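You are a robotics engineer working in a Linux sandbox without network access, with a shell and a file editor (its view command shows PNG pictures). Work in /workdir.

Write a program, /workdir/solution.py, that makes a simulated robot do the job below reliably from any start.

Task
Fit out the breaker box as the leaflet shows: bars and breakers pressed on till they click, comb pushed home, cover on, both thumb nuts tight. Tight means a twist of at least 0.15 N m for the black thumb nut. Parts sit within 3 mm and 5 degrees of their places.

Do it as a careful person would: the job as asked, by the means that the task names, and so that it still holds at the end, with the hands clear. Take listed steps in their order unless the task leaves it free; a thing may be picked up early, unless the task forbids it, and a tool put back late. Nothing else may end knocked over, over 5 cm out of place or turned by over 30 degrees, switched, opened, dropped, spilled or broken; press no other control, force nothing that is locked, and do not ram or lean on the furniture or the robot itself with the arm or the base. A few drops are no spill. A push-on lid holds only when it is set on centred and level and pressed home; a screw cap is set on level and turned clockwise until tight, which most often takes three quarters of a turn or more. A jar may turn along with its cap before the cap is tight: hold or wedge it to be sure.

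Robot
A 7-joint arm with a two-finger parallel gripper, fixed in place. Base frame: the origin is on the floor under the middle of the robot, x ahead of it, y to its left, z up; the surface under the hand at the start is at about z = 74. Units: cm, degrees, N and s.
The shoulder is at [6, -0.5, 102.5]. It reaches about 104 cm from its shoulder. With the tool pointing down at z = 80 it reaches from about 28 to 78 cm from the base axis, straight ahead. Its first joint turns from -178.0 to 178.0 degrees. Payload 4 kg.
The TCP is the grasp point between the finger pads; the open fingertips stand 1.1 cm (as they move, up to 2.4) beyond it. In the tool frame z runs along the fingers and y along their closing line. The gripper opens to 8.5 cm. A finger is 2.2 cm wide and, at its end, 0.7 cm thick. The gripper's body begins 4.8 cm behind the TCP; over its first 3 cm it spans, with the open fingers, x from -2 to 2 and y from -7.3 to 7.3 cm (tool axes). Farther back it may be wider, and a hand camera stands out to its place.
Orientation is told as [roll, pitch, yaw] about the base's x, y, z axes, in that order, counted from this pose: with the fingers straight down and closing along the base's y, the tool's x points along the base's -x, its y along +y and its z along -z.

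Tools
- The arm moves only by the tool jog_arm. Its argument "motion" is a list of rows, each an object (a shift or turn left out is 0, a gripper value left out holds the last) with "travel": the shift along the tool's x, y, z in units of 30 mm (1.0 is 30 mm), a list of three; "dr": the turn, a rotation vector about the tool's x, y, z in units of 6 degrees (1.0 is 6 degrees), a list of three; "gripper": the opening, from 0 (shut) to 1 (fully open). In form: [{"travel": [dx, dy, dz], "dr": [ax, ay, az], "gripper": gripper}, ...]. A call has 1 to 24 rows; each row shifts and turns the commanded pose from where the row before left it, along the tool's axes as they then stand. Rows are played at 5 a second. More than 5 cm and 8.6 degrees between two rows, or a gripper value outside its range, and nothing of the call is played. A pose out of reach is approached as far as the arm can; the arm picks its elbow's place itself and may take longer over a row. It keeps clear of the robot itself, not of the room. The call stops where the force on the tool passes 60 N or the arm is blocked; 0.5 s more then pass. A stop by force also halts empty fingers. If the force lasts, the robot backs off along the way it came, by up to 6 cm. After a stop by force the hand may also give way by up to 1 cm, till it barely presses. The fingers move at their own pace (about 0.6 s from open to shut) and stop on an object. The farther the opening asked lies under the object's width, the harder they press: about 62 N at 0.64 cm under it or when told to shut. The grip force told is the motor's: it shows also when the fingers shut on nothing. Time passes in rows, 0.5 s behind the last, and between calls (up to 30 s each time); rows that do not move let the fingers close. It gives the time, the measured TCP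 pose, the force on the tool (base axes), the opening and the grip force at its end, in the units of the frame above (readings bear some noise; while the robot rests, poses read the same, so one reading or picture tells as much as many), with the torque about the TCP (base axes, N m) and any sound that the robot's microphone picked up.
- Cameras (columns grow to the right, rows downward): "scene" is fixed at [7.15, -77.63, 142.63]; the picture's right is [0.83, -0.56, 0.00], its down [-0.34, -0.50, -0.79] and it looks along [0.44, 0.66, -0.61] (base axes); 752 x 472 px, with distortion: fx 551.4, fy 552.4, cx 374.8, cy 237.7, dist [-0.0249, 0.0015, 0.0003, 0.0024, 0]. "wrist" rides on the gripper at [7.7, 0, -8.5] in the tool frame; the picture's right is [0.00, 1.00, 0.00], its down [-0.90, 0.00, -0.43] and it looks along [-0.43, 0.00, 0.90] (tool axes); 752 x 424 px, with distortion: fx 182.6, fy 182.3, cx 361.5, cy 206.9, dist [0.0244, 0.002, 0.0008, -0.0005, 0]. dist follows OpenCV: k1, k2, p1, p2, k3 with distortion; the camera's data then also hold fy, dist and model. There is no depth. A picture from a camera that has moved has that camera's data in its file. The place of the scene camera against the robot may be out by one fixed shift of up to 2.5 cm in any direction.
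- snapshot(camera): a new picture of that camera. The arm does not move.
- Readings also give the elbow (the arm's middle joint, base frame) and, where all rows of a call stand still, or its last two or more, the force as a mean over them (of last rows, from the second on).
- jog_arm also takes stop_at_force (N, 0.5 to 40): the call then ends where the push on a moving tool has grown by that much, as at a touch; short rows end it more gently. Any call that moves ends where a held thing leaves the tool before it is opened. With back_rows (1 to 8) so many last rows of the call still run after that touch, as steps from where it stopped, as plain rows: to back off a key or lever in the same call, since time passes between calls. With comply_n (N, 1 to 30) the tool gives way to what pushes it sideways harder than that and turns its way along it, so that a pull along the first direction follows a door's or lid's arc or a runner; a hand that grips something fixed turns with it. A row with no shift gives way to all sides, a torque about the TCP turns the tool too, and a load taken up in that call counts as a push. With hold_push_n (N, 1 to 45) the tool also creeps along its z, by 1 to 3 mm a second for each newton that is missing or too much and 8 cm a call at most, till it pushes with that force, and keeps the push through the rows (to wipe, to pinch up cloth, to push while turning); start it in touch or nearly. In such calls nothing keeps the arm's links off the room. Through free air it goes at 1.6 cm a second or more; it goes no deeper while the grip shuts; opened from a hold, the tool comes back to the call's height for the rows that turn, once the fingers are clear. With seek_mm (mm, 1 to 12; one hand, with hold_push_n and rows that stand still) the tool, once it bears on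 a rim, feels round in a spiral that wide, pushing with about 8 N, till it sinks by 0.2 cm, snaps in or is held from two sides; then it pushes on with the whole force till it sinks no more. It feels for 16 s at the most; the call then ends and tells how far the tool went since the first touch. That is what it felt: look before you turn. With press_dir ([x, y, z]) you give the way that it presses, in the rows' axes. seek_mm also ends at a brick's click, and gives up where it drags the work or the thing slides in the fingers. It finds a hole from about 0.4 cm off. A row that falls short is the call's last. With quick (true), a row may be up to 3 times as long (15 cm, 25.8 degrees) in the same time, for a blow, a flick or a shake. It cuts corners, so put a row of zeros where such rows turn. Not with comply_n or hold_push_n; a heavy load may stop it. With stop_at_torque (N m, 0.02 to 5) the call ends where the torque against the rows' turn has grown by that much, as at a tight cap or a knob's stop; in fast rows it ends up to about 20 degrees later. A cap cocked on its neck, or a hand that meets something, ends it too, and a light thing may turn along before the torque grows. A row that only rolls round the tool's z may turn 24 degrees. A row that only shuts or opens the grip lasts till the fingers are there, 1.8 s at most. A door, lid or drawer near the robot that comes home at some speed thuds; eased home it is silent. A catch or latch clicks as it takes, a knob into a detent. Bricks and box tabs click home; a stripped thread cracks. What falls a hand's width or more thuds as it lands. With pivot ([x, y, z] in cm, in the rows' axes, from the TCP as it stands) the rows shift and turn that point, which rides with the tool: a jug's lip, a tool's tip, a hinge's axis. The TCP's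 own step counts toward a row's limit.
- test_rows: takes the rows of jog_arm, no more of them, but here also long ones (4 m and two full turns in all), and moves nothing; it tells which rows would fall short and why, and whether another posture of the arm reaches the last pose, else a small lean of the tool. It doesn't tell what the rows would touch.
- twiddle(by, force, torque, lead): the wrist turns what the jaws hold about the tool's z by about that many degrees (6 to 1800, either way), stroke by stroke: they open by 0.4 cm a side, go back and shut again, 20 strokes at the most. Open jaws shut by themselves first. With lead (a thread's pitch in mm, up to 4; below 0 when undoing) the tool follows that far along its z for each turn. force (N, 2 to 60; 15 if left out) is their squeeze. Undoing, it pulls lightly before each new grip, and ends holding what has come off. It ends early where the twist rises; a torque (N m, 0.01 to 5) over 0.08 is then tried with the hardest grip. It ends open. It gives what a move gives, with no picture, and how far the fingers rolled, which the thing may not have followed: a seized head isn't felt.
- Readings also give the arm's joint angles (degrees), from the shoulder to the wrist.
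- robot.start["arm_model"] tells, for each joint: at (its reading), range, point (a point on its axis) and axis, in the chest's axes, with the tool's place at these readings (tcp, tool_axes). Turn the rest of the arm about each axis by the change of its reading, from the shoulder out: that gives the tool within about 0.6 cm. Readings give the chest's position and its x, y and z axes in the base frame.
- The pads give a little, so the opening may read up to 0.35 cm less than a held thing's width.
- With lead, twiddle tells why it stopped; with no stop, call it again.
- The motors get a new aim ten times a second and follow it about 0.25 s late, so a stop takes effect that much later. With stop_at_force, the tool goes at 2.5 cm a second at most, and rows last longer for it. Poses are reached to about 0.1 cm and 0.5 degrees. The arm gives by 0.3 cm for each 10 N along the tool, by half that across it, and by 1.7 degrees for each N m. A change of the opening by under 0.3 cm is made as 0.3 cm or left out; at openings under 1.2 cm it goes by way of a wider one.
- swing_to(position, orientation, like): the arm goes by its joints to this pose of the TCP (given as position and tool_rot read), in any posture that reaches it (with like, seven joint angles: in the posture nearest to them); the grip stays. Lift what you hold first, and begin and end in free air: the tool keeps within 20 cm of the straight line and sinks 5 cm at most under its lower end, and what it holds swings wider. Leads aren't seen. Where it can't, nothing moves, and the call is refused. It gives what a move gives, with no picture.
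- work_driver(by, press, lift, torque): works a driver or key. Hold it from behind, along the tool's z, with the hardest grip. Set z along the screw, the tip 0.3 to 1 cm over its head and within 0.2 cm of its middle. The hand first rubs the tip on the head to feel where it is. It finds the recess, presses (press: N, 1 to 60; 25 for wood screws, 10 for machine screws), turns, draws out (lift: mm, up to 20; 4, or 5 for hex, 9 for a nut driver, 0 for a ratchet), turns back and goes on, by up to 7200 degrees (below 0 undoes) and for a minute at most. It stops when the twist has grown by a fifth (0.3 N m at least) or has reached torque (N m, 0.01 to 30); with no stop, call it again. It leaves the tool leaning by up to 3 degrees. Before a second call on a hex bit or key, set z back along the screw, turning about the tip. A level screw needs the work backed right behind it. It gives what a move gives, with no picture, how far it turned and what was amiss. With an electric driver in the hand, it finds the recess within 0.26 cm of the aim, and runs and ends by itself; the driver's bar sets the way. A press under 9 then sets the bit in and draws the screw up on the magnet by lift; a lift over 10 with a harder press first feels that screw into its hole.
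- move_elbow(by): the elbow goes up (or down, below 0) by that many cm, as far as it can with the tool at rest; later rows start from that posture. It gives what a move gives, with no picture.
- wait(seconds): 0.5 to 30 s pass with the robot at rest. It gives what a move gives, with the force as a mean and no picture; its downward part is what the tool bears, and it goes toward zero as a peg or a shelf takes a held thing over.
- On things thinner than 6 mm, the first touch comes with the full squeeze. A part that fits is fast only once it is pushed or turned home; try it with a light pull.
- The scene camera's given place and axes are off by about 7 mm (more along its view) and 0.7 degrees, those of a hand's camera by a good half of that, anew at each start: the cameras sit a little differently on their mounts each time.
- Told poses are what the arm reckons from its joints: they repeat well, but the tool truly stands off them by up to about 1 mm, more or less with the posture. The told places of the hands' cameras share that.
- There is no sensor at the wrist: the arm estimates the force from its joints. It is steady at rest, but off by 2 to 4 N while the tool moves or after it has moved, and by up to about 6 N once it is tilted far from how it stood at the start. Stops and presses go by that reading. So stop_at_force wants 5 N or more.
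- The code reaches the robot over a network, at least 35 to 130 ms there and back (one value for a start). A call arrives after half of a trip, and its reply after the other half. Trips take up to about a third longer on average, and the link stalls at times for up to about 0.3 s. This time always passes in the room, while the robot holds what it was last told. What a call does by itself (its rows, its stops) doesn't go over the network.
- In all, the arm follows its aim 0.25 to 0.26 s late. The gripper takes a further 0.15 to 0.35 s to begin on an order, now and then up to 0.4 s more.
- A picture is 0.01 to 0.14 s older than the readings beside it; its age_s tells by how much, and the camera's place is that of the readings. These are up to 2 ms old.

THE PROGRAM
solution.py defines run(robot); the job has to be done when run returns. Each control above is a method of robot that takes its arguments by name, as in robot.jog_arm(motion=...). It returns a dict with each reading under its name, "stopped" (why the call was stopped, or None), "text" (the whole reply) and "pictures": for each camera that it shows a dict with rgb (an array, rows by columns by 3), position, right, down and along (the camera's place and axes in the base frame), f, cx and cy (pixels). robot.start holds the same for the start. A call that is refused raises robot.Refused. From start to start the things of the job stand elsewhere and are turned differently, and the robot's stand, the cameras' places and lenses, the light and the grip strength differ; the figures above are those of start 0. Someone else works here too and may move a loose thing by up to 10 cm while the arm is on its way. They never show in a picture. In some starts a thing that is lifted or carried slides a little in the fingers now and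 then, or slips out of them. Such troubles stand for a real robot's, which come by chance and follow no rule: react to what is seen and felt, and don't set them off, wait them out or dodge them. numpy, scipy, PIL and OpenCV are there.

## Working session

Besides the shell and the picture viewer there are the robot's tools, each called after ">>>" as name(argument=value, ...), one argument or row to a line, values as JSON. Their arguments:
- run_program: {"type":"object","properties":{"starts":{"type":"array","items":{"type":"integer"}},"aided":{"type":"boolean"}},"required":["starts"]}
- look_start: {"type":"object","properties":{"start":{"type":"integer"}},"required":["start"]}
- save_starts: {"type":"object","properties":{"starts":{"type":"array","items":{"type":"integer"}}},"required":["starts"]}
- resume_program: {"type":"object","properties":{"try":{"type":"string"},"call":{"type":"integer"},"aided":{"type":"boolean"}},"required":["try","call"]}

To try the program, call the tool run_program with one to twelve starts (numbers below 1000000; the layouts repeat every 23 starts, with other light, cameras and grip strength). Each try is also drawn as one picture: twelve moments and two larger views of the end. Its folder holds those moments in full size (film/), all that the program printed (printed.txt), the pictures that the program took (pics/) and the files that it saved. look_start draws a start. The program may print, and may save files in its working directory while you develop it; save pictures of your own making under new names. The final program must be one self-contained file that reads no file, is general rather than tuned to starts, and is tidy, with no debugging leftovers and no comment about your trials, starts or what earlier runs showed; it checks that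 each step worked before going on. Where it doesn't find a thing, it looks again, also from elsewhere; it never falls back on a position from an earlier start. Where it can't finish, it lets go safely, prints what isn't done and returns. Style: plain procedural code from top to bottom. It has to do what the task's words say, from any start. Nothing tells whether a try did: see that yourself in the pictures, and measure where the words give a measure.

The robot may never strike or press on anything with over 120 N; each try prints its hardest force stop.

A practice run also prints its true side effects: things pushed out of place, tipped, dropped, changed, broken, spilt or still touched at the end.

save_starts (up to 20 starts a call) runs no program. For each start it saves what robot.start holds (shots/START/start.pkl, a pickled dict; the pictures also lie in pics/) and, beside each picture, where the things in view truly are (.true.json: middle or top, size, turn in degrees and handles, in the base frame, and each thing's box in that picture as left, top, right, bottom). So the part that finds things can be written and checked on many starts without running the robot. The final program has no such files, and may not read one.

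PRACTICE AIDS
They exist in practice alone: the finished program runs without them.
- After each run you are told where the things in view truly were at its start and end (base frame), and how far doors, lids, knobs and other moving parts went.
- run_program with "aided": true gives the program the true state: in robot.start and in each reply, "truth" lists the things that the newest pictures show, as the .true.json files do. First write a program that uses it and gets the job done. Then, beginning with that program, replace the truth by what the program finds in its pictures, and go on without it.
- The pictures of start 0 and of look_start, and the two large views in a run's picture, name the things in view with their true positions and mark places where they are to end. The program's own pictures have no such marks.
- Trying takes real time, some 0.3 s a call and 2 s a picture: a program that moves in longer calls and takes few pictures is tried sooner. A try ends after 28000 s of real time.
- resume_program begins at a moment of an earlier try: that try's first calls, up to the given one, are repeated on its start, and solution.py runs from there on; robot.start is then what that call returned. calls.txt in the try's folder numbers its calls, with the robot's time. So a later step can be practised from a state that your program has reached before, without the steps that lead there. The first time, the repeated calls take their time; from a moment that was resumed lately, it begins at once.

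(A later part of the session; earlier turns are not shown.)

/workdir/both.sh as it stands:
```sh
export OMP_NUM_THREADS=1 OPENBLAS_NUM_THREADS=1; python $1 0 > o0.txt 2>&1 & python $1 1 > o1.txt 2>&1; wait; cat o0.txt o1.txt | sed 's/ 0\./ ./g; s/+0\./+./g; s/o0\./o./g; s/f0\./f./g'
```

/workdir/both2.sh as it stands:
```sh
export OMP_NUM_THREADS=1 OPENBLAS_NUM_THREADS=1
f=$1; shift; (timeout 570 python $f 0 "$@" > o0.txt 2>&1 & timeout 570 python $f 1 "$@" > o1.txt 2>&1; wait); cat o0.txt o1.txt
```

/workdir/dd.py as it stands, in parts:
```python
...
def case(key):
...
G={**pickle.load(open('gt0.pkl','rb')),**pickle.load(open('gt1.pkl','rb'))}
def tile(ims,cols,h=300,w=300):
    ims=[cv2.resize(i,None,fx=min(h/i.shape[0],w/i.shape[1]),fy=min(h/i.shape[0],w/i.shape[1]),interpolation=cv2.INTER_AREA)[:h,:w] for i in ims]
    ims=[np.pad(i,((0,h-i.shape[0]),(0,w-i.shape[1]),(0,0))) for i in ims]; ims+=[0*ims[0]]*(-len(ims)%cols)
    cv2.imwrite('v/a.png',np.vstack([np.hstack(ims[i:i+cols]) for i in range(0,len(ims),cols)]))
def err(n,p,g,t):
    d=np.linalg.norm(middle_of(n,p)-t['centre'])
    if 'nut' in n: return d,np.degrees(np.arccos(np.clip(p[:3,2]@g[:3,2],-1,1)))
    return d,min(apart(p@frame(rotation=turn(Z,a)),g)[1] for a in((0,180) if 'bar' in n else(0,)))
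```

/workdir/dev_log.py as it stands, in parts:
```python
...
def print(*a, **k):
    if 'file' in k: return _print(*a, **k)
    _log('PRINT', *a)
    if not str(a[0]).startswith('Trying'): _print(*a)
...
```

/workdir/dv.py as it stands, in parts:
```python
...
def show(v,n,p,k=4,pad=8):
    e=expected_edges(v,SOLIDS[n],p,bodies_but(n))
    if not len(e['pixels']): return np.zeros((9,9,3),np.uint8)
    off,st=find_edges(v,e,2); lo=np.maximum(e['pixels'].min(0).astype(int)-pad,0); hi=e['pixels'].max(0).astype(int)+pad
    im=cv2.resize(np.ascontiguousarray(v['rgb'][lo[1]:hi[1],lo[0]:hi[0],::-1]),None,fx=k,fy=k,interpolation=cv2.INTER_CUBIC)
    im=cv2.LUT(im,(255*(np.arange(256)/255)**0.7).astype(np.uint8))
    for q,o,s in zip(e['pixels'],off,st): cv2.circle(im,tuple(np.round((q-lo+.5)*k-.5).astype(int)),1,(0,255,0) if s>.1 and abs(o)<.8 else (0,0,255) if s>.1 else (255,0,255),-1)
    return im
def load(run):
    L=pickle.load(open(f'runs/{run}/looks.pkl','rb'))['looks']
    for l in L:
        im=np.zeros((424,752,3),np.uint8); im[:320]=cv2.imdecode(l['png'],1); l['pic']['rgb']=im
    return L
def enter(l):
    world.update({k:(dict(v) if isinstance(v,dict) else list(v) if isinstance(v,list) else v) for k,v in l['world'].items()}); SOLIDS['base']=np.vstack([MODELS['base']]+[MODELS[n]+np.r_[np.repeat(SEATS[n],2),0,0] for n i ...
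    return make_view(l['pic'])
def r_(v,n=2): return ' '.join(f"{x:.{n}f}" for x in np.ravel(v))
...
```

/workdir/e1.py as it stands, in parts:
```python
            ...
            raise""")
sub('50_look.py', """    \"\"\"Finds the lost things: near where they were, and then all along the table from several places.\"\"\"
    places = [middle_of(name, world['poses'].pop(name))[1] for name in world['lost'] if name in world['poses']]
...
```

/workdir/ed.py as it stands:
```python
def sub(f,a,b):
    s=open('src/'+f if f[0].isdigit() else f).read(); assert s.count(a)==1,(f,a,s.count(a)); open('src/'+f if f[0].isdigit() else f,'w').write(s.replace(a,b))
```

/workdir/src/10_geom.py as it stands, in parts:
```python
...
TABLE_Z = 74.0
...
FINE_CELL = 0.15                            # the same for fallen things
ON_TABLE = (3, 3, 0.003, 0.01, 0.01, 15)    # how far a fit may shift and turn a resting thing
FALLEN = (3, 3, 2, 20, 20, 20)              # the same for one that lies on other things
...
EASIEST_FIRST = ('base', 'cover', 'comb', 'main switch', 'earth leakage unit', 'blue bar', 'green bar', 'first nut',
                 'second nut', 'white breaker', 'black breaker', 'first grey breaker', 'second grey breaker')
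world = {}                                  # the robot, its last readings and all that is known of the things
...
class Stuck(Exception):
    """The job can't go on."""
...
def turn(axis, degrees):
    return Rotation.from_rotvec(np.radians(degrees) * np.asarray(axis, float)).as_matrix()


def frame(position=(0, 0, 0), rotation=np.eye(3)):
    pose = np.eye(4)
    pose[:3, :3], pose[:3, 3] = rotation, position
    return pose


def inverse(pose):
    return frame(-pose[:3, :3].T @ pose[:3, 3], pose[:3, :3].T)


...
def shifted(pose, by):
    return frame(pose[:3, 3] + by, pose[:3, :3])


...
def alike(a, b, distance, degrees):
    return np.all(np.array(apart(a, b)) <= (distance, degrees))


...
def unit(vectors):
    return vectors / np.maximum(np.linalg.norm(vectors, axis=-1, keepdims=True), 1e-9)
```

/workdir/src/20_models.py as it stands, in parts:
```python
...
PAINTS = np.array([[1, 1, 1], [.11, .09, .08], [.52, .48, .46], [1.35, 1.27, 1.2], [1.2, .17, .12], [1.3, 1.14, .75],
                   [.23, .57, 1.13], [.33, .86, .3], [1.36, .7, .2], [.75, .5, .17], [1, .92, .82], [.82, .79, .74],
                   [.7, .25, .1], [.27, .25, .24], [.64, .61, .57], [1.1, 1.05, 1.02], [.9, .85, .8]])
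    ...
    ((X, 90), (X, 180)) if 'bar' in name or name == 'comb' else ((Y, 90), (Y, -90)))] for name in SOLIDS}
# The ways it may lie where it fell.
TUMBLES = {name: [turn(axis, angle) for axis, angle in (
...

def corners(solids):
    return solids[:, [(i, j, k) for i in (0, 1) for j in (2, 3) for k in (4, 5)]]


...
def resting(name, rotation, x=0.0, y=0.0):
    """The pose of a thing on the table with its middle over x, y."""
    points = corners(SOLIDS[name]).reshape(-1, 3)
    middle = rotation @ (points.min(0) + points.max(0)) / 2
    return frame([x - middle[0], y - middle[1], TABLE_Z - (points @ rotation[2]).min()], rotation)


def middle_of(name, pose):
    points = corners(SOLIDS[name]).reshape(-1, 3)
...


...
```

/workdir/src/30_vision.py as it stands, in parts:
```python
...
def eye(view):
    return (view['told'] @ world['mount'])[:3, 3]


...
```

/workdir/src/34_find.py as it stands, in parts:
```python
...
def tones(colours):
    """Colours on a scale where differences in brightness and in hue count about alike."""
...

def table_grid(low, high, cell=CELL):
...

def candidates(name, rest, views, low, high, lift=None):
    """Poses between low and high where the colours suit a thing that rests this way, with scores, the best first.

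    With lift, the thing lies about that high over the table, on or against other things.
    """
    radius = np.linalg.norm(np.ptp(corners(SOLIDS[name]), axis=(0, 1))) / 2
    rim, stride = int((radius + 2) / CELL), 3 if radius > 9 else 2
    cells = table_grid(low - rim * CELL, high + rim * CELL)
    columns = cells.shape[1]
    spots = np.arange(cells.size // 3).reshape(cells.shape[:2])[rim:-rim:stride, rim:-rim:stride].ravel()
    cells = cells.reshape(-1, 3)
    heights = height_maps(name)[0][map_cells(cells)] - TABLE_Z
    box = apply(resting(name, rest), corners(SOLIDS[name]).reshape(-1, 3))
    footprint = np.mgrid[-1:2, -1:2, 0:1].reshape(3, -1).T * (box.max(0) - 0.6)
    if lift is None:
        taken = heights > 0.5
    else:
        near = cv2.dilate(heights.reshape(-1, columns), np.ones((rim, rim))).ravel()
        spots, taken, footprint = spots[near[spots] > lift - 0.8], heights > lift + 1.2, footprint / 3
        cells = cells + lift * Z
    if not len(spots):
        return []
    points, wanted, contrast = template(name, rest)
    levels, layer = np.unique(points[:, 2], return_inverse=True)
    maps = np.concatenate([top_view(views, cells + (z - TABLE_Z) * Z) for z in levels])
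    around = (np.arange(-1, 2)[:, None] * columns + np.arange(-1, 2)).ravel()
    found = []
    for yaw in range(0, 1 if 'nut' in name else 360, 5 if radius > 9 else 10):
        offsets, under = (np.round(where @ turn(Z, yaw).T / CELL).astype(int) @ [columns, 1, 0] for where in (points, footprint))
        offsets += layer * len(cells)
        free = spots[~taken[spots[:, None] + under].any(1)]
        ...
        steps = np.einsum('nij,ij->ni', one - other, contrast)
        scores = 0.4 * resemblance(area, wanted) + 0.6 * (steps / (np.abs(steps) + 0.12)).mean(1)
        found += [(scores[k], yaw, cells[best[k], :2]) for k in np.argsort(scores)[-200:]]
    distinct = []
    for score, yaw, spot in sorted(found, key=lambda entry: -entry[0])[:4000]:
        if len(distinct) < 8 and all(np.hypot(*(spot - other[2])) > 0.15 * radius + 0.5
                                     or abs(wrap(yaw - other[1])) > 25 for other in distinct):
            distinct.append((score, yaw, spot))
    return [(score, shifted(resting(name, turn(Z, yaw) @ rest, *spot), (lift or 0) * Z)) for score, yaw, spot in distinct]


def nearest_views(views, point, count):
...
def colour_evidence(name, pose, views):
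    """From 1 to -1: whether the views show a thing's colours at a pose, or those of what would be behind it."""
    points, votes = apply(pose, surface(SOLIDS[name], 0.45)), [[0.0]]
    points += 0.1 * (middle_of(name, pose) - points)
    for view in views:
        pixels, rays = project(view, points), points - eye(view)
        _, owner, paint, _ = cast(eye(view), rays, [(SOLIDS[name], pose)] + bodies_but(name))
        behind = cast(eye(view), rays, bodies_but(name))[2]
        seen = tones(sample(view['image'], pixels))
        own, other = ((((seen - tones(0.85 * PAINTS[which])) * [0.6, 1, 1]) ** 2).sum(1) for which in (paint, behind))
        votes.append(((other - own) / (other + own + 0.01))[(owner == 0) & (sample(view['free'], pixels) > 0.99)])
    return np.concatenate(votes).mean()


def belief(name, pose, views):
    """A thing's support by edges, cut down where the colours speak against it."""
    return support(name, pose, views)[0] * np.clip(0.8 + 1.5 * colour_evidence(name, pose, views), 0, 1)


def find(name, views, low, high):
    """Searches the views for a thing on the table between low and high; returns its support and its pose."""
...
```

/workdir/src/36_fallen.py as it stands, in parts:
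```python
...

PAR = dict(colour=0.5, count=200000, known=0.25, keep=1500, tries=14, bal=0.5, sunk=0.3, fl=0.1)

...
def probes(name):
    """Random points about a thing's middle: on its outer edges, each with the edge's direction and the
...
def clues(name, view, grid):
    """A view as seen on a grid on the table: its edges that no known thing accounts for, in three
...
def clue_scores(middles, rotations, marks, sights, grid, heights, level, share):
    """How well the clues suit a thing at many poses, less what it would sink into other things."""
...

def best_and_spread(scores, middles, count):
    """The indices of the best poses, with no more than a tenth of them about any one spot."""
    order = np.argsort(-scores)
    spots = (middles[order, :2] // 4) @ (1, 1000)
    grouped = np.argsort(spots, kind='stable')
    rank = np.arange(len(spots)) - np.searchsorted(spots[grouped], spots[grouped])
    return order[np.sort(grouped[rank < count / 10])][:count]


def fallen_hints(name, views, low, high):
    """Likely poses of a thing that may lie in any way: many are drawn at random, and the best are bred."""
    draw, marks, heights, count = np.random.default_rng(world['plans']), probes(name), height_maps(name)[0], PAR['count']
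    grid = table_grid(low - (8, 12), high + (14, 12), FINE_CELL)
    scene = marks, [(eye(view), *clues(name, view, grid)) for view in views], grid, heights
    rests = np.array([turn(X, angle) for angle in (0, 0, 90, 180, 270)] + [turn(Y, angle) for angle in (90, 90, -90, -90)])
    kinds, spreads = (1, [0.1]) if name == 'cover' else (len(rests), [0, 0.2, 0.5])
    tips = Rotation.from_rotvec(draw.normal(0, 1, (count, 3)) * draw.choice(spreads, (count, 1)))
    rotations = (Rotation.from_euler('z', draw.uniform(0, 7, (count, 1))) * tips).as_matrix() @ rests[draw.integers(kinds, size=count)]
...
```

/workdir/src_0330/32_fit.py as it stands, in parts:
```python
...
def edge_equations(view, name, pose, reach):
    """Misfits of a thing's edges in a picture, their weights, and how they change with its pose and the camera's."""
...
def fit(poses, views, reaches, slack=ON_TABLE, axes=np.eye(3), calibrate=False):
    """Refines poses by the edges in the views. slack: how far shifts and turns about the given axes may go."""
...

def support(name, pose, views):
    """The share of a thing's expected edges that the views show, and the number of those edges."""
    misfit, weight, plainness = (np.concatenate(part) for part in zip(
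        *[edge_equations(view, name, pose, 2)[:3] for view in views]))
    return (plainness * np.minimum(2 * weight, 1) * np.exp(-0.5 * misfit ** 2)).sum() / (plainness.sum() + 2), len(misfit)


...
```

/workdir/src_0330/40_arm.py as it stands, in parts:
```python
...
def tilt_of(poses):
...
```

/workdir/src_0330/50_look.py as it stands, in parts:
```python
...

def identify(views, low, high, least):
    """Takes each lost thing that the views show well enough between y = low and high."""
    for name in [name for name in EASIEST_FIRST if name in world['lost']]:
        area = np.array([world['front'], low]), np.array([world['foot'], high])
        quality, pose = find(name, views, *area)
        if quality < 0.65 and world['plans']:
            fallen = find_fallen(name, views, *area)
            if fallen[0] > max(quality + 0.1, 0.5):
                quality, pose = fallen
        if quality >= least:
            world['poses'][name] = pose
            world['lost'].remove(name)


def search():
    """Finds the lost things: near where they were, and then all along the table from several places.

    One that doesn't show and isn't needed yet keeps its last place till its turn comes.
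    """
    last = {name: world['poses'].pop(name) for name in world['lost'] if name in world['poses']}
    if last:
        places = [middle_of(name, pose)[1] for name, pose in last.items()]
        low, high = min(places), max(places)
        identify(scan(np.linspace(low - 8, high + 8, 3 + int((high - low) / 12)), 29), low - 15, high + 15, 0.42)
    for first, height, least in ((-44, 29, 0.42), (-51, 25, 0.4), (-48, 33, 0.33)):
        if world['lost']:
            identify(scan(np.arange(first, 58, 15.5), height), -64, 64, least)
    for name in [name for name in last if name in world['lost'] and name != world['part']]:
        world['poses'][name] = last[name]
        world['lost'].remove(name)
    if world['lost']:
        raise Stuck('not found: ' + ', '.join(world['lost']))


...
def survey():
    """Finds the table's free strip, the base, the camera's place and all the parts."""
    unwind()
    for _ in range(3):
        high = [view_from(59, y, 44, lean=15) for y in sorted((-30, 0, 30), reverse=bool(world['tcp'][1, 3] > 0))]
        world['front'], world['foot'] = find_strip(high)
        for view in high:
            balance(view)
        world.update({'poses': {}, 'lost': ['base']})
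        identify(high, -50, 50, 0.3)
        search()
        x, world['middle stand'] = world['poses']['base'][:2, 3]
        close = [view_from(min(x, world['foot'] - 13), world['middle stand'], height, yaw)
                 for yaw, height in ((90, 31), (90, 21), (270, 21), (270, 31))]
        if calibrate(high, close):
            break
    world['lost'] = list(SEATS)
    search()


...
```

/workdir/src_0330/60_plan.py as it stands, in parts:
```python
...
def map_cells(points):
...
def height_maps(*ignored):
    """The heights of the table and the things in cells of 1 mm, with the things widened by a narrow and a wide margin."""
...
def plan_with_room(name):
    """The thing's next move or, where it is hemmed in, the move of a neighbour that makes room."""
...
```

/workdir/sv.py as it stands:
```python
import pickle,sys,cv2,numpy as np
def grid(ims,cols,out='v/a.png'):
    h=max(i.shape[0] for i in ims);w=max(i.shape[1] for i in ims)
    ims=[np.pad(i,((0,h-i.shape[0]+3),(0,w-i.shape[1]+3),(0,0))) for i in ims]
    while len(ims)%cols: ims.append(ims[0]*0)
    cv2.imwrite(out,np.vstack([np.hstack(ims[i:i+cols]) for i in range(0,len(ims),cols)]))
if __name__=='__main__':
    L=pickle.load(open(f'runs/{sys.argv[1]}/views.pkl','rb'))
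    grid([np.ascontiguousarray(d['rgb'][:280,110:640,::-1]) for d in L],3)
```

```bash
cd /workdir; export OMP_NUM_THREADS=1; python - <<'EOF'
from ed import sub
s=open('src/36_fallen.py').read()
a=s.index('def fallen_hints(')
s=s[:a]+'''def fallen_hints(name, views, last):
    """Scores and likely poses of a thing that fell from its last pose: many are drawn at random, and the best are bred."""
    draw, marks, heights, count = np.random.default_rng(world['plans']), probes(name), height_maps(name)[0], PAR['count']
    centre = middle_of(name, last) * [1, 1, 0]
    grid = table_grid(centre[:2] - 26, centre[:2] + 26, FINE_CELL)
    scene = marks, [(eye(view), *clues(name, view, grid)) for view in views], grid, heights
    rests = [turn(X, angle) for angle in (0, 0, 90, 180, 270)] + [turn(Y, angle) for angle in (90, 90, -90, -90)]
    rests, spreads = (rests[:1], [0.1]) if name == 'cover' else (rests, [0, 0.2, 0.5])
    rests = np.array([turn(Z, yaw) @ rest for rest in rests for yaw in range(0, 360, 3)] + [last[:3, :3]] * 100)
    tips = Rotation.from_rotvec(draw.normal(0, 1, (count, 3)) * draw.choice(spreads, (count, 1)))
    rotations = tips.as_matrix() @ draw.choice(rests, count)
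    middles = centre + draw.normal(0, 1, (count, 3)) * draw.choice([2, 5, 8], (count, 1)) * [1, 1, 0]
    scores = np.zeros(count)
    for part in np.array_split(np.arange(count), count // 2000):
        points = middles[part, None] + marks[0][:40, 0] @ rotations[part].swapaxes(1, 2)
        lowest, highest = TABLE_Z - points[..., 2].min(1), (heights[map_cells(points)] - points[..., 2]).max(1)
        middles[part, 2] = lowest + np.clip(draw.uniform(-0.3, 1.6, len(part)), 0, 1) * np.maximum(highest - lowest, 0)
        scores[part] = clue_scores(middles[part], rotations[part], *scene, 0, 0.4)
    radius = np.linalg.norm(marks[0][:, 0], axis=1).max()
    for level, keep, reach, rounds in ((0, PAR['keep'], 0.6, 12), (0, PAR['k2'], 0.4, 25), (1, 200, 0.25, 30), (2, 100, 0.12, 30)):
        best = best_and_spread(scores, middles, keep)
        middles, rotations = middles[best], rotations[best]
        scores = clue_scores(middles, rotations, *scene, level, 1)
        for _ in range(rounds):
            steps = draw.normal(0, reach, (2, len(best), 3)) * (draw.random((2, len(best), 3)) < 0.5)
            tried = middles + steps[0], Rotation.from_rotvec(1.5 * steps[1] / radius).as_matrix() @ rotations
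            new = clue_scores(*tried, *scene, level, 1)
            better = new > scores
            middles[better], rotations[better], scores[better] = tried[0][better], tried[1][better], new[better]
    hints = []
    for k in best_and_spread(scores, middles, 30):
        pose = frame(middles[k], rotations[k]) @ frame(-middle_of(name, np.eye(4)))
        if not any(alike(pose, other, 1, 20) for _, other in hints):
            hints.append((scores[k], pose))
    return hints


def settle(name, hints, views):
    """Fits each of the poses to the views; returns the one that suits them best, its own score counted in."""
    results = []
    for score, pose in hints:
        pose = fit({name: pose}, views, (4, 3, 2, 2), FALLEN)[name]
        results.append((score + sum(edge_shares(name, pose, views)[::2]) + PAR['ce'] * colour_evidence(name, pose, views), pose))
    return max(results, key=lambda result: result[0])[1]


def find_fallen(name, views, last):
    """Like find, for a thing that may lie in any way, on or against other things, near its last pose."""
    views = nearest_views(views, middle_of(name, last), 3)
    pose = settle(name, fallen_hints(name, views, last), views)
    middle = frame(middle_of(name, np.eye(4)))
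    flips = [turn(Z, yaw) @ turn(X, roll) for yaw in (0, 180) for roll in range(0, 1 if name == 'cover' else 360, 90)]
    pose = settle(name, [(0, pose @ middle @ frame(rotation=flip) @ inverse(middle)) for flip in flips], views)
    return belief(name, pose, views), pose
'''
s=s.replace("tries=14","k2=400, ce=0.5").replace("[::2]) + PAR","[:2]) + PAR")
open('src/36_fallen.py','w').write(s)
sub('32_fit.py','''def support(name, pose, views):
    """The share of a thing's expected edges that the views show, and the number of those edges."""
    misfit, weight, plainness = (np.concatenate(part) for part in zip(
        *[edge_equations(view, name, pose, 2)[:3] for view in views]))
    return (plainness * np.minimum(2 * weight, 1) * np.exp(-0.5 * misfit ** 2)).sum() / (plainness.sum() + 2), len(misfit)
''','''def edge_shares(name, pose, views):
    """The share of a thing's expected edges that the views show: over all of them, and over those across
    the direction where it is least; and the number of those edges."""
    misfit, weight, plainness, rate = (np.concatenate(part) for part in zip(
        *[edge_equations(view, name, pose, 2) for view in views]))
    shown, ways = plainness * np.minimum(2 * weight, 1) * np.exp(-0.5 * misfit ** 2), unit(rate[:, :3])
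    shares = np.linalg.solve((ways.T * plainness) @ ways + np.eye(3), (ways.T * shown) @ ways + 0.4 * np.eye(3))
    return shown.sum() / (plainness.sum() + 2), np.linalg.eigvals(shares).real.min(), len(misfit)


def support(name, pose, views):
    """The share of a thing's expected edges that the views show, and the number of those edges."""
    return edge_shares(name, pose, views)[::2]
''')
sub('34_find.py',"return support(name, pose, views)[0] * np.clip(0.8 + 1.5 * colour_evidence(name, pose, views), 0, 1)","return np.mean(edge_shares(name, pose, views)[:2]) * np.clip(0.9 + 1.5 * colour_evidence(name, pose, views), 0, 1)")
EOF
python - <<'EOF'
import pickle
D=pickle.load(open('drops.pkl','rb')); d=D['031/7/41']; print(d.keys(), d['drop'], [n for n in d['looks'][0]['world']['poses']])
EOF
cat mkdrops.py
```

```text
dict_keys(['name', 'looks', 'drop']) (66.37, 18.85, 90.11) ['base', 'cover', 'comb', 'first nut', 'second nut', 'white breaker', 'black breaker', 'first grey breaker', 'second grey breaker']
"""collects first scans after drops -> /workdir/drops.pkl"""
import glob,re,pickle,sys,os
D=pickle.load(open('drops.pkl','rb')) if os.path.exists('drops.pkl') else {}
for f in sorted(glob.glob(f'runs/{sys.argv[1]}_start*/log.txt')):
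    T=open(f).read().split('\n'); P=None
    for i,l in enumerate(T):
        m=re.search(r'DROP (.*?) \[(.*?)\]',l)
        if not m: continue
        sc=next((x for x in T[i:i+12] if 'scan#' in x and m.group(1) in x),None)
        if not sc or re.search(r', 8[7-9]\.\d\)|, 90\.\d\)|, \d\.\d\)',sc) or '{}' in sc and 'cover' not in sc: continue
        P=P or pickle.load(open(f.replace('log.txt','looks.pkl'),'rb'))['looks']; a,k=map(int,re.search(r'scan#(\d+):(\d+)',sc).groups())
        D[f"{f[5:8]}/{f.split('start')[1][:-8]}/{a}"]=dict(name=m.group(1),looks=P[a:a+k],drop=eval(m.group(2)))
pickle.dump(D,open('drops.pkl','wb')); print(len(D))
```

```bash
cd /workdir; export OMP_NUM_THREADS=1; cat > tf3.py <<'EOF'
from dd import *
part=int(sys.argv[1]); keys=[k for k in G if len(sys.argv)<3 or sys.argv[2]=='all' or any(s in D[k]['name'] or s==k[4:] for s in sys.argv[2].split(','))]
for a in sys.argv[3:]: PAR[a.split('=')[0]]=eval(a.split('=')[1])
good=[]; out={}
for k in sorted(keys)[part::2]:
    if k[4:]=='11/91': continue
    n,V,t,area=case(k); g=G[k]; t0=time.time(); q0,p0=find(n,V,*area)
    last=frame(np.array([D[k]['drop'][0],np.mean([eye(v)[1] for v in V]) if k[4:]!='7/41' else 34,85])-middle_of(n,np.eye(4)),turn(Z,33))
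    q,p=find_fallen(n,V,last); e=err(n,p,g,t); e0=err(n,p0,g,t) if p0 is not None else (9,9)
    pick=(q,*e) if q>max(q0+.05,.45) else (q0,*e0); out[k]=p if pick[0]==q else p0
    if pick[1]<.5 and pick[2]<8 and pick[0]>.5: good.append(round(float(pick[0]),2)); continue
    print(k[4:],n[:10],f'fallen q{q:.2f} {e[0]:.1f} {e[1]:.0f} | find q{q0:.2f} {e0[0]:.1f} {e0[1]:.0f} | true {belief(n,g,nearest_views(V,middle_of(n,g),3)):.2f} {time.time()-t0:.0f}s',flush=True)
print('good',len(good),sorted(good)[:12]); pickle.dump(out,open(f'picked{part}.pkl','wb'))
EOF
bash both2.sh tf3.py all
```

```text
12/167 second gre fallen q0.41 0.1 0 | find q0.21 17.3 151 | true 0.41 21s
16/160 comb fallen q0.80 0.1 19 | find q0.74 0.8 176 | true 0.72 8s
4/219 second gre fallen q0.04 0.1 92 | find q0.12 12.5 78 | true 0.10 19s
4/43 green bar fallen q0.53 1.6 67 | find q0.00 19.8 178 | true 0.81 15s
7/97 comb fallen q0.46 0.4 23 | find q0.21 6.6 169 | true 0.52 12s
8/15 blue bar fallen q0.68 0.7 89 | find q0.61 1.6 4 | true 0.76 11s
11/20 second gre fallen q0.24 4.9 90 | find q0.08 10.5 113 | true 0.05 15s
17/215 first nut fallen q0.41 7.8 96 | find q0.38 8.0 171 | true 0.78 7s
18/27 green bar fallen q0.72 0.1 9 | find q0.67 0.2 2 | true 0.67 9s
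18/60 first grey fallen q0.45 0.1 0 | find q0.09 7.8 142 | true 0.45 25s
2/83 first grey fallen q0.66 0.1 180 | find q0.09 13.7 92 | true 0.38 24s
22/215 second nut fallen q0.74 0.5 169 | find q0.73 0.1 12 | true 0.69 7s
8/112 second gre fallen q0.47 8.8 164 | find q0.00 9.9 12 | true 0.71 28s
good 29 [0.61, 0.64, 0.68, 0.7, 0.71, 0.72, 0.74, 0.74, 0.77, 0.8, 0.8, 0.8]
```

```bash
cd /workdir; export OMP_NUM_THREADS=1; tail -3 o0.txt; cat > x.py <<'EOF'
from dd import *
np.set_printoptions(precision=2,suppress=True,linewidth=150)
ims=[]
for k in sys.argv[1:]:
    k='031/'+k; n,V,t,area=case(k); g=G[k]
    last=frame(np.array([D[k]['drop'][0],np.mean([eye(v)[1] for v in V]),85])-middle_of(n,np.eye(4)),turn(Z,33)); c=middle_of(n,last)
    t0=time.time(); H=fallen_hints(n,V,last); t1=time.time()
    grid_=table_grid(c[:2]-26,c[:2]+26,FINE_CELL); sc=probes(n),[(eye(v),*clues(n,v,grid_)) for v in V],grid_,height_maps(n)[0]
    s=[clue_scores(middle_of(n,g)[None],g[None,:3,:3],*sc,l,1)[0] for l in(0,1,2)]
    print(k,n,'true',np.array(s),'dist',round(np.hypot(*(middle_of(n,g)-c)[:2]),1),len(H),f'{t1-t0:.0f}s',*[np.r_[s,err(n,p,g,t)] for s,p in H[:4]],'best near',min([np.r_[err(n,p,g,t),s].round(2).tolist() for s,p in H]))
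    ims.append(show(nearest_views(V,middle_of(n,g),1)[0],n,g,3,20))
tile(ims,4,260,260)
EOF
python x.py 4/43 8/15 17/215 8/112 7/97 4/219 16/160 22/215
```

```text
4/43 green bar fallen q0.53 1.6 67 | find q0.00 19.8 178 | true 0.81 15s
7/97 comb fallen q0.46 0.4 23 | find q0.21 6.6 169 | true 0.52 12s
8/15 blue bar fallen q0.68 0.7 89 | find q0.61 1.6 4 | true 0.76 11s
031/4/43 green bar true [0.36 0.3  0.21] dist 0.1 22 6s [  0.39   0.5  163.43] [ 0.35  0.73 85.18] [ 0.34  2.08 70.31] [ 0.34  0.47 90.75] best near [0.47, 90.75, 0.34]
031/8/15 blue bar true [0.57 0.56 0.53] dist 15.7 21 6s [0.57 0.36 5.61] [0.52 1.18 2.01] [  0.47   1.23 100.95] [  0.41   1.64 100.92] best near [0.36, 5.61, 0.57]
031/17/215 first nut true [0.47 0.51 0.51] dist 4.0 20 5s [  0.73  18.65 103.9 ] [ 0.65 18.92 34.99] [ 0.65 18.81 33.08] [ 0.63 15.69 68.22] best near [5.16, 86.31, 0.47]
031/8/112 second grey breaker true [0.6  0.6  0.57] dist 0.1 27 6s [  0.66   7.89 169.3 ] [  0.65   8.23 155.89] [  0.65  10.87 147.11] [  0.65   8.91 109.92] best near [0.41, 9.26, 0.57]
031/7/97 comb true [0.62 0.59 0.53] dist 6.4 23 6s [  0.85   0.7  175.36] [ 0.63  2.02 96.36] [ 0.63  1.21 41.28] [  0.55   4.78 176.1 ] best near [0.7, 175.36, 0.85]
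031/4/219 second grey breaker true [0.56 0.5  0.44] dist 1.5 21 6s [ 0.87  0.27 90.72] [ 0.68  1.8  18.03] [  0.65   6.23 108.97] [  0.64   2.95 166.01] best near [0.27, 90.72, 0.87]
031/16/160 comb true [0.66 0.7  0.73] dist 5.4 25 6s [  0.8    0.56 147.8 ] [ 0.79  0.09 24.9 ] [0.77 0.16 4.73] [  0.75   0.43 180.  ] best near [0.09, 24.9, 0.79]
031/22/215 second nut true [1.09 1.13 1.12] dist 0.1 22 6s [ 1.18  0.23 36.6 ] [ 1.17  0.21 35.13] [ 1.17  0.21 24.95] [ 1.01  7.67 75.44] best near [0.21, 24.95, 1.17]
```

View /workdir/v/a.png

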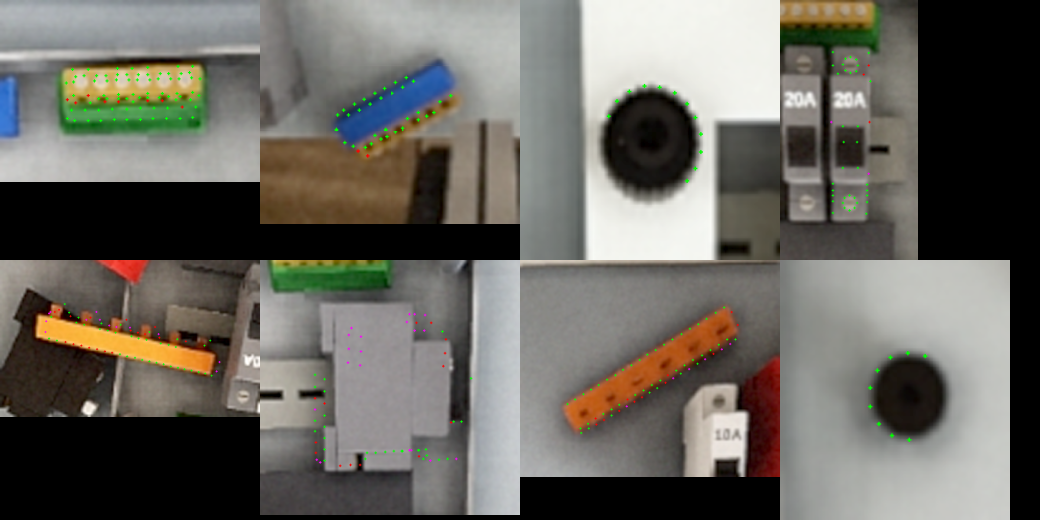

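```bash
cd /workdir; export OMP_NUM_THREADS=1; python - <<'EOF'
from ed import sub
s=open('src/36_fallen.py').read()
a=s.index('def settle(')
s=s[:a]+'''def laid_flat(name, pose):
    """The pose on the table, on the side that is nearest to being its lowest."""
    up = max([*pose[:3, :3].T, *-pose[:3, :3].T], key=lambda axis: axis[2])
    level = turn(unit(np.cross(up, Z)), np.degrees(np.arccos(min(up[2], 1))))
    return resting(name, level @ pose[:3, :3], *middle_of(name, pose)[:2])


def settle(name, hints, views):
    """Fits each hint (a score, a pose and a slack) to the views; returns the pose that then suits them best."""
    results = []
    for score, pose, slack in hints:
        pose = fit({name: pose}, views, (4, 3, 3, 2, 2), slack)[name]
        results.append((score + sum(edge_shares(name, pose, views)[:2]) + 0.5 * colour_evidence(name, pose, views), pose))
    return max(results, key=lambda result: result[0])[1]


def find_fallen(name, views, last):
    """Like find, for a thing that may lie in any way, on or against other things, near its last pose."""
    views = nearest_views(views, middle_of(name, last), 3)
    pose = settle(name, [(PAR['hs'] * score, hint, FALLEN) for score, hint in fallen_hints(name, views, last)], views)
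    middle = frame(middle_of(name, np.eye(4)))
    flips = [pose @ middle @ frame(rotation=turn(Z, yaw) @ turn(X, roll)) @ inverse(middle)
             for yaw in (0, 180) for roll in range(0, 1 if name == 'cover' else 360, 90)]
    pose = settle(name, [(0, flip, FALLEN) for flip in flips] + [(0.15, laid_flat(name, flip), ON_TABLE) for flip in flips], views)
    return belief(name, pose, views), pose
'''
s=s.replace("ce=0.5","hs=0.7")
s=s.replace('''def best_and_spread(scores, middles, count):
    """The indices of the best poses, with no more than a tenth of them about any one spot."""
    order = np.argsort(-scores)
    spots = (middles[order, :2] // 4) @ (1, 1000)
    grouped = np.argsort(spots, kind='stable')
    rank = np.arange(len(spots)) - np.searchsorted(spots[grouped], spots[grouped])
    return order[np.sort(grouped[rank < count / 10])][:count]''','''def best_and_varied(scores, middles, rotations, count):
    """The indices of the best poses, with no more than a twentieth of them about one spot and with one side up."""
    order = np.argsort(-scores)
    kinds = (middles[order, :2] // 4) @ (10, 10000) + np.c_[rotations[order, 2], -rotations[order, 2]].argmax(1)
    grouped = np.argsort(kinds, kind='stable')
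    rank = np.arange(len(kinds)) - np.searchsorted(kinds[grouped], kinds[grouped])
    return order[np.sort(grouped[rank < count / 20])][:count]''').replace("best_and_spread(scores, middles, 30)","best_and_varied(scores, middles, rotations, 40)").replace("best_and_spread(scores, middles,","best_and_varied(scores, middles, rotations,").replace("k2=400","k2=600").replace("(1, 200, 0.25, 30), (2, 100,","(1, 300, 0.25, 30), (2, 160,").replace("keep=1500","keep=2000")
open('src/36_fallen.py','w').write(s)
EOF
sed -i 's/q0,p0=find(n,V,\*area)/q0,p0=0,None/; s/ | find q{q0:.2f} {e0\[0\]:.1f} {e0\[1\]:.0f}//' tf3.py; sed -i 's/timeout 570/timeout 1500/g' both2.sh; bash both2.sh tf3.py all
```

```text
Still running in the background as job /tmp/bash_jobs.1000/25055182da1b (pid 9752).
```

```bash
cd /workdir; cat /tmp/bash_jobs.1000/25055182da1b/stdout
```

```text
12/167 second gre fallen q0.42 0.1 1 | true 0.41 17s
22/161 second gre fallen q0.49 0.0 2 | true 0.53 11s
4/219 second gre fallen q0.04 0.1 92 | true 0.10 20s
7/97 comb fallen q0.46 1.6 172 | true 0.52 13s
8/97 first grey fallen q0.61 0.1 180 | true 0.47 25s
good 31 [0.5, 0.64, 0.64, 0.66, 0.66, 0.66, 0.7, 0.71, 0.74, 0.74, 0.74, 0.75]
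11/20 second gre fallen q0.19 4.6 143 | true 0.05 14s
17/215 first nut fallen q0.39 8.0 171 | true 0.78 7s
18/148 first nut fallen q0.64 24.0 3 | true 0.69 8s
18/60 first grey fallen q0.45 0.1 0 | true 0.45 30s
2/83 first grey fallen q0.66 0.1 180 | true 0.38 26s
22/215 second nut fallen q0.71 0.1 12 | true 0.69 8s
4/239 comb fallen q0.82 0.1 180 | true 0.80 8s
7/15 blue bar fallen q0.79 0.1 10 | true 0.84 11s
8/112 second gre fallen q0.53 0.4 9 | true 0.71 28s
good 27 [0.61, 0.64, 0.67, 0.68, 0.71, 0.72, 0.74, 0.74, 0.77, 0.8, 0.8, 0.8]
```

```bash
cd /workdir; export OMP_NUM_THREADS=1; python - <<'EOF'
from ed import sub
sub('34_find.py',"(other + own + 0.01)","(other + own + 0.05)")
sub('34_find.py',"np.clip(0.9 + 1.5 * colour_evidence","np.clip(1 + 1.5 * colour_evidence")
sub('34_find.py',"seen - tones(0.85 * PAINTS[which])) * [0.6, 1, 1]) ** 2).sum(1) for which in (paint, behind))","seen - tones(shade)) * [0.6, 1, 1]) ** 2).sum(1) for shade in (PAINTS[paint], 0.85 * PAINTS[behind]))")
sub('34_find.py','''def candidates(name, rest, views, low, high, lift=None):
    """Poses between low and high where the colours suit a thing that rests this way, with scores, the best first.

    With lift, the thing lies about that high over the table, on or against other things.
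    """''','''def candidates(name, rest, views, low, high):
    """Poses between low and high where the colours suit a thing that rests this way, with scores, the best first."""''')
sub('34_find.py','''    heights = height_maps(name)[0][map_cells(cells)] - TABLE_Z
''','''    taken = height_maps(name)[0][map_cells(cells)] > TABLE_Z + 0.5
''')
sub('34_find.py','''    if lift is None:
        taken = heights > 0.5
    else:
        near = cv2.dilate(heights.reshape(-1, columns), np.ones((rim, rim))).ravel()
        spots, taken, footprint = spots[near[spots] > lift - 0.8], heights > lift + 1.2, footprint / 3
        cells = cells + lift * Z
    if not len(spots):
        return []
''','')
sub('34_find.py',"shifted(resting(name, turn(Z, yaw) @ rest, *spot), (lift or 0) * Z))","resting(name, turn(Z, yaw) @ rest, *spot))")
s=open('src/20_models.py').read(); a=s.index('# The ways it may lie where it fell.'); b=s.index('\n\ndef corners'); open('src/20_models.py','w').write(s[:a]+s[b:])
sub('50_look.py','''def identify(views, low, high, least):
    """Takes each lost thing that the views show well enough between y = low and high."""
    for name in [name for name in EASIEST_FIRST if name in world['lost']]:
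        area = np.array([world['front'], low]), np.array([world['foot'], high])
        quality, pose = find(name, views, *area)
        if quality < 0.65 and world['plans']:
            fallen = find_fallen(name, views, *area)
            if fallen[0] > max(quality + 0.1, 0.5):
                quality, pose = fallen
''','''def identify(views, low, high, least, last):
    """Takes each lost thing that the views show well enough between y = low and high. One with a last pose may have fallen."""
    for name in [name for name in EASIEST_FIRST if name in world['lost']]:
        quality, pose = find(name, views, np.array([world['front'], low]), np.array([world['foot'], high]))
        if name in last and name != 'base':
            there = middle_of(name, last[name])[1]
            for y in [there] + [y for y in np.arange(low + 16, high - 15, 16) if abs(y - there) > 8 and quality < 0.6]:
                fallen = find_fallen(name, views, shifted(last[name], (y - there) * Y))
                if fallen[0] > max(quality + 0.06, least + 0.08):
                    quality, pose = fallen
''')
sub('50_look.py',"low - 15, high + 15, 0.42)","low - 15, high + 15, 0.4, last)")
sub('50_look.py',"((-44, 29, 0.42), (-51, 25, 0.4), (-48, 33, 0.33))","((-44, 29, 0.4), (-51, 25, 0.37), (-48, 33, 0.31))")
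sub('50_look.py',"-64, 64, least)","-64, 64, least, last)")
sub('50_look.py',"identify(high, -50, 50, 0.3)","identify(high, -50, 50, 0.28, {})")
EOF
bash both.sh t.py | cut -c1-150; bash both2.sh tf3.py grey
```

```text
24 11 base .75 True cov .83 com .62 mai .68 ear .73 blu .83 gre .77 fir .73 sec .74 whi .76 bla .68 fir .62 sec .68
26 23 base .40 True cov .81 com .73 mai .69 ear .84 blu .84 gre .77 fir .74 sec .73 whi .77 bla .67 fir .66 sec .60
28 13 base .84 True cov .85 com .55 mai .68 ear .81 blu .85 gre .79 fir .72 sec .71 whi .66 bla .69 fir .62 sec .61
30 17 base .48 True cov .65 com .69 mai .69 ear .75 blu .78 gre .84 fir .64 sec .66 whi .79 bla .81 fir .66 sec .74
37 17 base .39 True cov .82 com .67 mai .74 ear .82 blu .83 gre .83 fir .71 sec .72 whi .78 bla .68 fir .66 sec .64
43 14 base .59 True cov .88 com .76 mai .67 ear .69 blu .89 gre .81 fir .72 sec .76 whi .65 bla .64 fir .57 sec .64
25 11 base .51 True cov .77 com .78 mai .64 ear .70 blu .81 gre .84 fir .77 sec .65 whi .70 bla .73 fir .59 sec .63
27 11 base .74 True cov .88 com .76 mai .70 ear .80 blu .87 gre .71 fir .78 sec .77 whi .78 bla .65 fir .57 sec .66
29 10 base .50 True cov .73 com .72 mai .70 ear .83 blu .81 gre .79 fir .72 sec .72 whi .73 bla .64 fir .66 sec .74
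34 12 base .69 True cov .62 com .68 mai .70 ear .67 blu .85 gre .82 fir .59 sec .63 whi .73 bla .66 fir .70 sec .72
40 17 base .39 True cov .74 com .67 mai .84 ear .69 blu .89 gre .71 fir .73 sec .74 whi .68 bla .63 fir .67 sec .64
44 10 base .61 True cov .78 com .66 mai .72 ear .78 blu .72 gre .68 fir .70 sec .70 whi .79 bla .78 fir .67 sec .75
11/20 second gre fallen q0.23 1.3 42 | true 0.12 13s
4/219 second gre fallen q0.36 0.1 92 | true 0.23 20s
8/112 second gre fallen q0.53 0.4 9 | true 0.71 28s
good 3 [0.5, 0.64, 0.64]
18/60 first grey fallen q0.45 0.1 0 | true 0.45 30s
2/83 first grey fallen q0.66 0.1 180 | true 0.51 26s
22/161 second gre fallen q0.49 0.0 2 | true 0.53 10s
8/97 first grey fallen q0.61 0.1 180 | true 0.54 25s
good 2 [0.61, 0.66]
```

```bash
cd /workdir; cat tp.py; sed -n 30,50p dv.py; grep -n "leak" runs/032_start66/log.txt | tail -5 | cut -c1-220
```

```text
exec(open('dv.py').read())
def within_reach(*p): return True
def brief(n): return ''.join(w[:3] for w in n.split()[:2])
for r in sorted(glob.glob('runs/021*/found.pkl'))[int(sys.argv[1])::2]:
    w=pickle.load(open(r,'rb')); world.update(poses=w['poses'],front=w['xe'],foot=w['xf']); P=world['poses']; world['middle stand']=P['base'][1,3]; SOLIDS.update(MODELS)
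    if P['base'][0,3]>72: P['base'][0,3]-=7
    out=[]; t0=time.time()
    try:
        for n in SEATS:
            for i in range(8):
                m=plan_with_room(n); k=m['name']; a=P[k]@m['pick']; b=m['place']@m['tool']
                if m['seat'] is None or tilt_of(a)>1 or abs(roll_of(a))>120: out.append(f"{brief(k)} w{m['width']:.1f}{'k' if abs(a[2,1])>.1 else ''} t{tilt_of(a):.0f}r{roll_of(a):.0f}>"+(f"t{tilt_of(b):.0f}r{roll_of(b):.0f}@{b[0,3]:.0f},{b[1,3]:.0f}" if m['seat'] is None else 'S'))
                P[k]=m['place']
                if m['seat'] is not None: break
            else: raise Stuck('loop')
            SOLIDS['base']=np.vstack([SOLIDS['base'],MODELS[n]+np.r_[np.repeat(SEATS[n],2),0,0]]); del P[n]
    except Stuck as e: out.append('STUCK '+str(e))
    print(r[14:16],round(time.time()-t0),' | '.join(out),flush=True)
def enter(l):
    world.update({k:(dict(v) if isinstance(v,dict) else list(v) if isinstance(v,list) else v) for k,v in l['world'].items()}); SOLIDS['base']=np.vstack([MODELS['base']]+[MODELS[n]+np.r_[np.repeat(SEATS[n],2),0,0] for n in SEATS if len(l['base'])>24 and n not in world['poses'] and n not in world['lost']])
    return make_view(l['pic'])
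def r_(v,n=2): return ' '.join(f"{x:.{n}f}" for x in np.ravel(v))
def six(p): return r_(p[:3,3])+' /'+r_(twist(p[:3,:3]),2)
100: 250   424 SEARCH ['earth leakage unit']
101: 259   431 scan#37:3 truth earth leakage unit {(79.4, 4.7, 75.8): 90} in base ['-18.5 13.4 1.8']
102: 259   431 find earth leakage unit q0.88 79.5 4.7 75.8 up 1 -0 0 yaw -157
103: 259   431 PRINT Stopped: no way to take the earth leakage unit
104: 259   431 PRINT Not done: earth leakage unit, white breaker, first grey breaker, second grey breaker, black breaker, comb, cover, first nut, second nut
```

```bash
cd /workdir; export OMP_NUM_THREADS=1; bash both.sh tp.py > base_tp.txt; cut -c1-230 base_tp.txt; cat > tr.py <<'EOF'
"""plans from fallen poses to the seat"""
from dd import *
def within_reach(*p): return True
part=int(sys.argv[1]); PK={**pickle.load(open('picked0.pkl','rb')),**pickle.load(open('picked1.pkl','rb'))} if 0 else {}
keys=[k for k in G if len(sys.argv)<3 or sys.argv[2]=='all' or any(s in D[k]['name'] or s==k[4:] for s in sys.argv[2].split(','))]+['032/66/0']
ok=0
for k in sorted(keys)[part::2]:
    if k[:3]=='032':
        L=load('032_start66'); enter(L[39]); n='earth leakage unit'; V=[enter(l) for l in L[37:40]]; g=find(n,V,np.array([world['front'],-10]),np.array([world['foot'],20]))[1]
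    else: n,V,t,area=case(k); g=G[k]
    if k[4:] in('11/20','4/219'): continue
    world['lost']=[]; world['missed']=[]; world['blocked']=[]; P=world['poses']; P[n]=g; out=[]; t0=time.time()
    try:
        for i in range(8):
            m=plan_with_room(n); j=m['name']; a=P[j]@m['pick']; b=m['place']@m['tool']
            out.append(f"{j[:5] if j!=n else ''}w{m['width']:.1f} c{a[2,1]:.1f} t{tilt_of(a):.0f}>"+(f"t{tilt_of(b):.0f} up{r_(m['place'][2,:3],0)}" if m['seat'] is None else 'S')); P[j]=m['place']
            if m['seat'] is not None: break
        else: raise Stuck('loop')
    except Stuck as e: out.append('STUCK')
    if len(out)<3 and 'STUCK' not in out: ok+=1; continue
    print(k[4:],n[:9],r_(middle_of(n,g),0),'up',r_(g[2,:3],1),f'{time.time()-t0:.0f}s',' | '.join(out).replace('-0 ','0 '),flush=True)
print('short',ok)
EOF
bash both2.sh tr.py
```

```text
24 7 blubar w2.2 t0r-110>t0r21@66,29 | blubar w5.6 t40r110>t50r-66@66,-29 | grebar w5.6 t35r94>t55r-42@64,33 | com w1.3k t13r66>S | cov w1.4 t8r-43>S
26 10 blubar w5.6 t0r-40>t0r105@60,35 | blubar w5.6 t55r-77>t35r103@60,38 | grebar w5.6 t0r-29>t0r101@60,41 | grebar w5.6 t55r-81>t35r104@60,37 | earlea w4.5 t40r-102>t50r-83@65,27 | cov w1.4 t8r-60>S
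28 15 blubar w5.6 t0r-68>t0r-105@62,-36 | blubar w5.6 t55r76>t35r-88@61,-38 | grebar w5.6 t55r-12>t35r-89@60,-36 | blabre w4.5 t0r72>t0r-62@62,-33 | maiswi w4.5 t0r-4>t0r-8@55,43 | maiswi w4.5 t55r-8>t35r-93@67,21 | earlea w4.5 t0
30 7 blubar w5.6 t15r-15>t15r96@57,45 | blubar w5.6 t50r95>t40r-56@56,48 | grebar w2.2 t0r-48>t0r41@59,40 | grebar w5.6 t55r-50>t35r98@59,44
37 10 blubar w2.2 t15r32>t15r-20@60,-51 | blubar w5.6 t55r71>t35r91@64,-19 | grebar w2.2 t0r100>t0r31@64,35 | grebar w5.6 t45r120>t45r-60@64,36 | earlea w4.5 t55r-3>t35r-116@65,32 | com w1.3 t15r62>S | cov w1.4 t15r-66>S
43 8 blubar w2.2 t15r73>t15r-24@73,33 | blubar w5.6 t35r-113>t55r-26@66,32 | grebar w2.2 t15r79>t15r-24@74,33 | grebar w5.6 t55r67>t35r-97@68,28 | maiswi w3.5 t15r-4>t15r-62@75,3 | earlea w4.5 t15r56>t15r-24@73,12 | cov w1.4 t15r-
25 5 blubar w5.6 t55r-63>t35r79@52,44 | grebar w5.6 t35r-115>t55r-14@50,48
27 4 blubar w5.6 t35r76>t55r-20@60,41 | com w1.3k t13r67>S
29 7 blubar w2.2k t20r-117>t15r-43@57,54 | blubar w5.6 t50r48>t40r110@56,47 | grebar w5.6 t0r79>t0r-26@55,48 | grebar w5.6 t55r-27>t35r110@56,47
34 9 blubar w2.2 t15r74>t15r-23@65,-48 | blubar w5.6 t55r68>t35r101@65,-12 | grebar w1.4k t13r63>S | maiswi w4.5 t45r70>t45r101@68,-13 | earlea w4.5 t0r-37>t0r-66@60,44 | earlea w4.5 t55r-67>t35r101@66,-13 | com w1.3k t13r67>S | c
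40 6 blubar w5.6 t55r-48>t35r109@53,-18 | maiswi w4.5 t35r72>t55r-83@55,44 | earlea w4.5 t0r-26>t0r-104@62,15 | earlea w4.5 t35r75>t55r-100@62,11
44 6 blubar w5.6 t55r-60>t35r68@65,-10 | grebar w2.2 t40r-38>t40r-25@64,-44 | grebar w5.6 t55r66>t35r68@65,-10 | earlea w3.5 t15r-26>t15r-7@70,-9 | com w1.3k t20r59>S
Traceback (most recent call last):
  File "/workdir/tr.py", line 15, in <module>
    m=plan_with_room(n); j=m['name']; a=P[j]@m['pick']; b=m['place']@m['tool']
  File "src/60_plan.py", line 180, in plan_with_room
    if not move_now and group and plan(name, ignored=group):
                                  ~~~~^^^^^^^^^^^^^^^^^^^^^
  File "src/60_plan.py", line 164, in plan
    if not within_reach(pick):
           ~~~~~~~~~~~~^^^^^^
  File "src/40_arm.py", line 177, in within_reach
    return 'would fall short' not in world['robot'].test_rows(motion=rows)
                                     ~~~~~^^^^^^^^^
KeyError: 'robot'
Traceback (most recent call last):
  File "/workdir/tr.py", line 15, in <module>
    m=plan_with_room(n); j=m['name']; a=P[j]@m['pick']; b=m['place']@m['tool']
  File "src/60_plan.py", line 175, in plan_with_room
    move_now = plan(name)
  File "src/60_plan.py", line 164, in plan
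    if not within_reach(pick):
           ~~~~~~~~~~~~^^^^^^
  File "src/40_arm.py", line 177, in within_reach
    return 'would fall short' not in world['robot'].test_rows(motion=rows)
                                     ~~~~~^^^^^^^^^
KeyError: 'robot'
```

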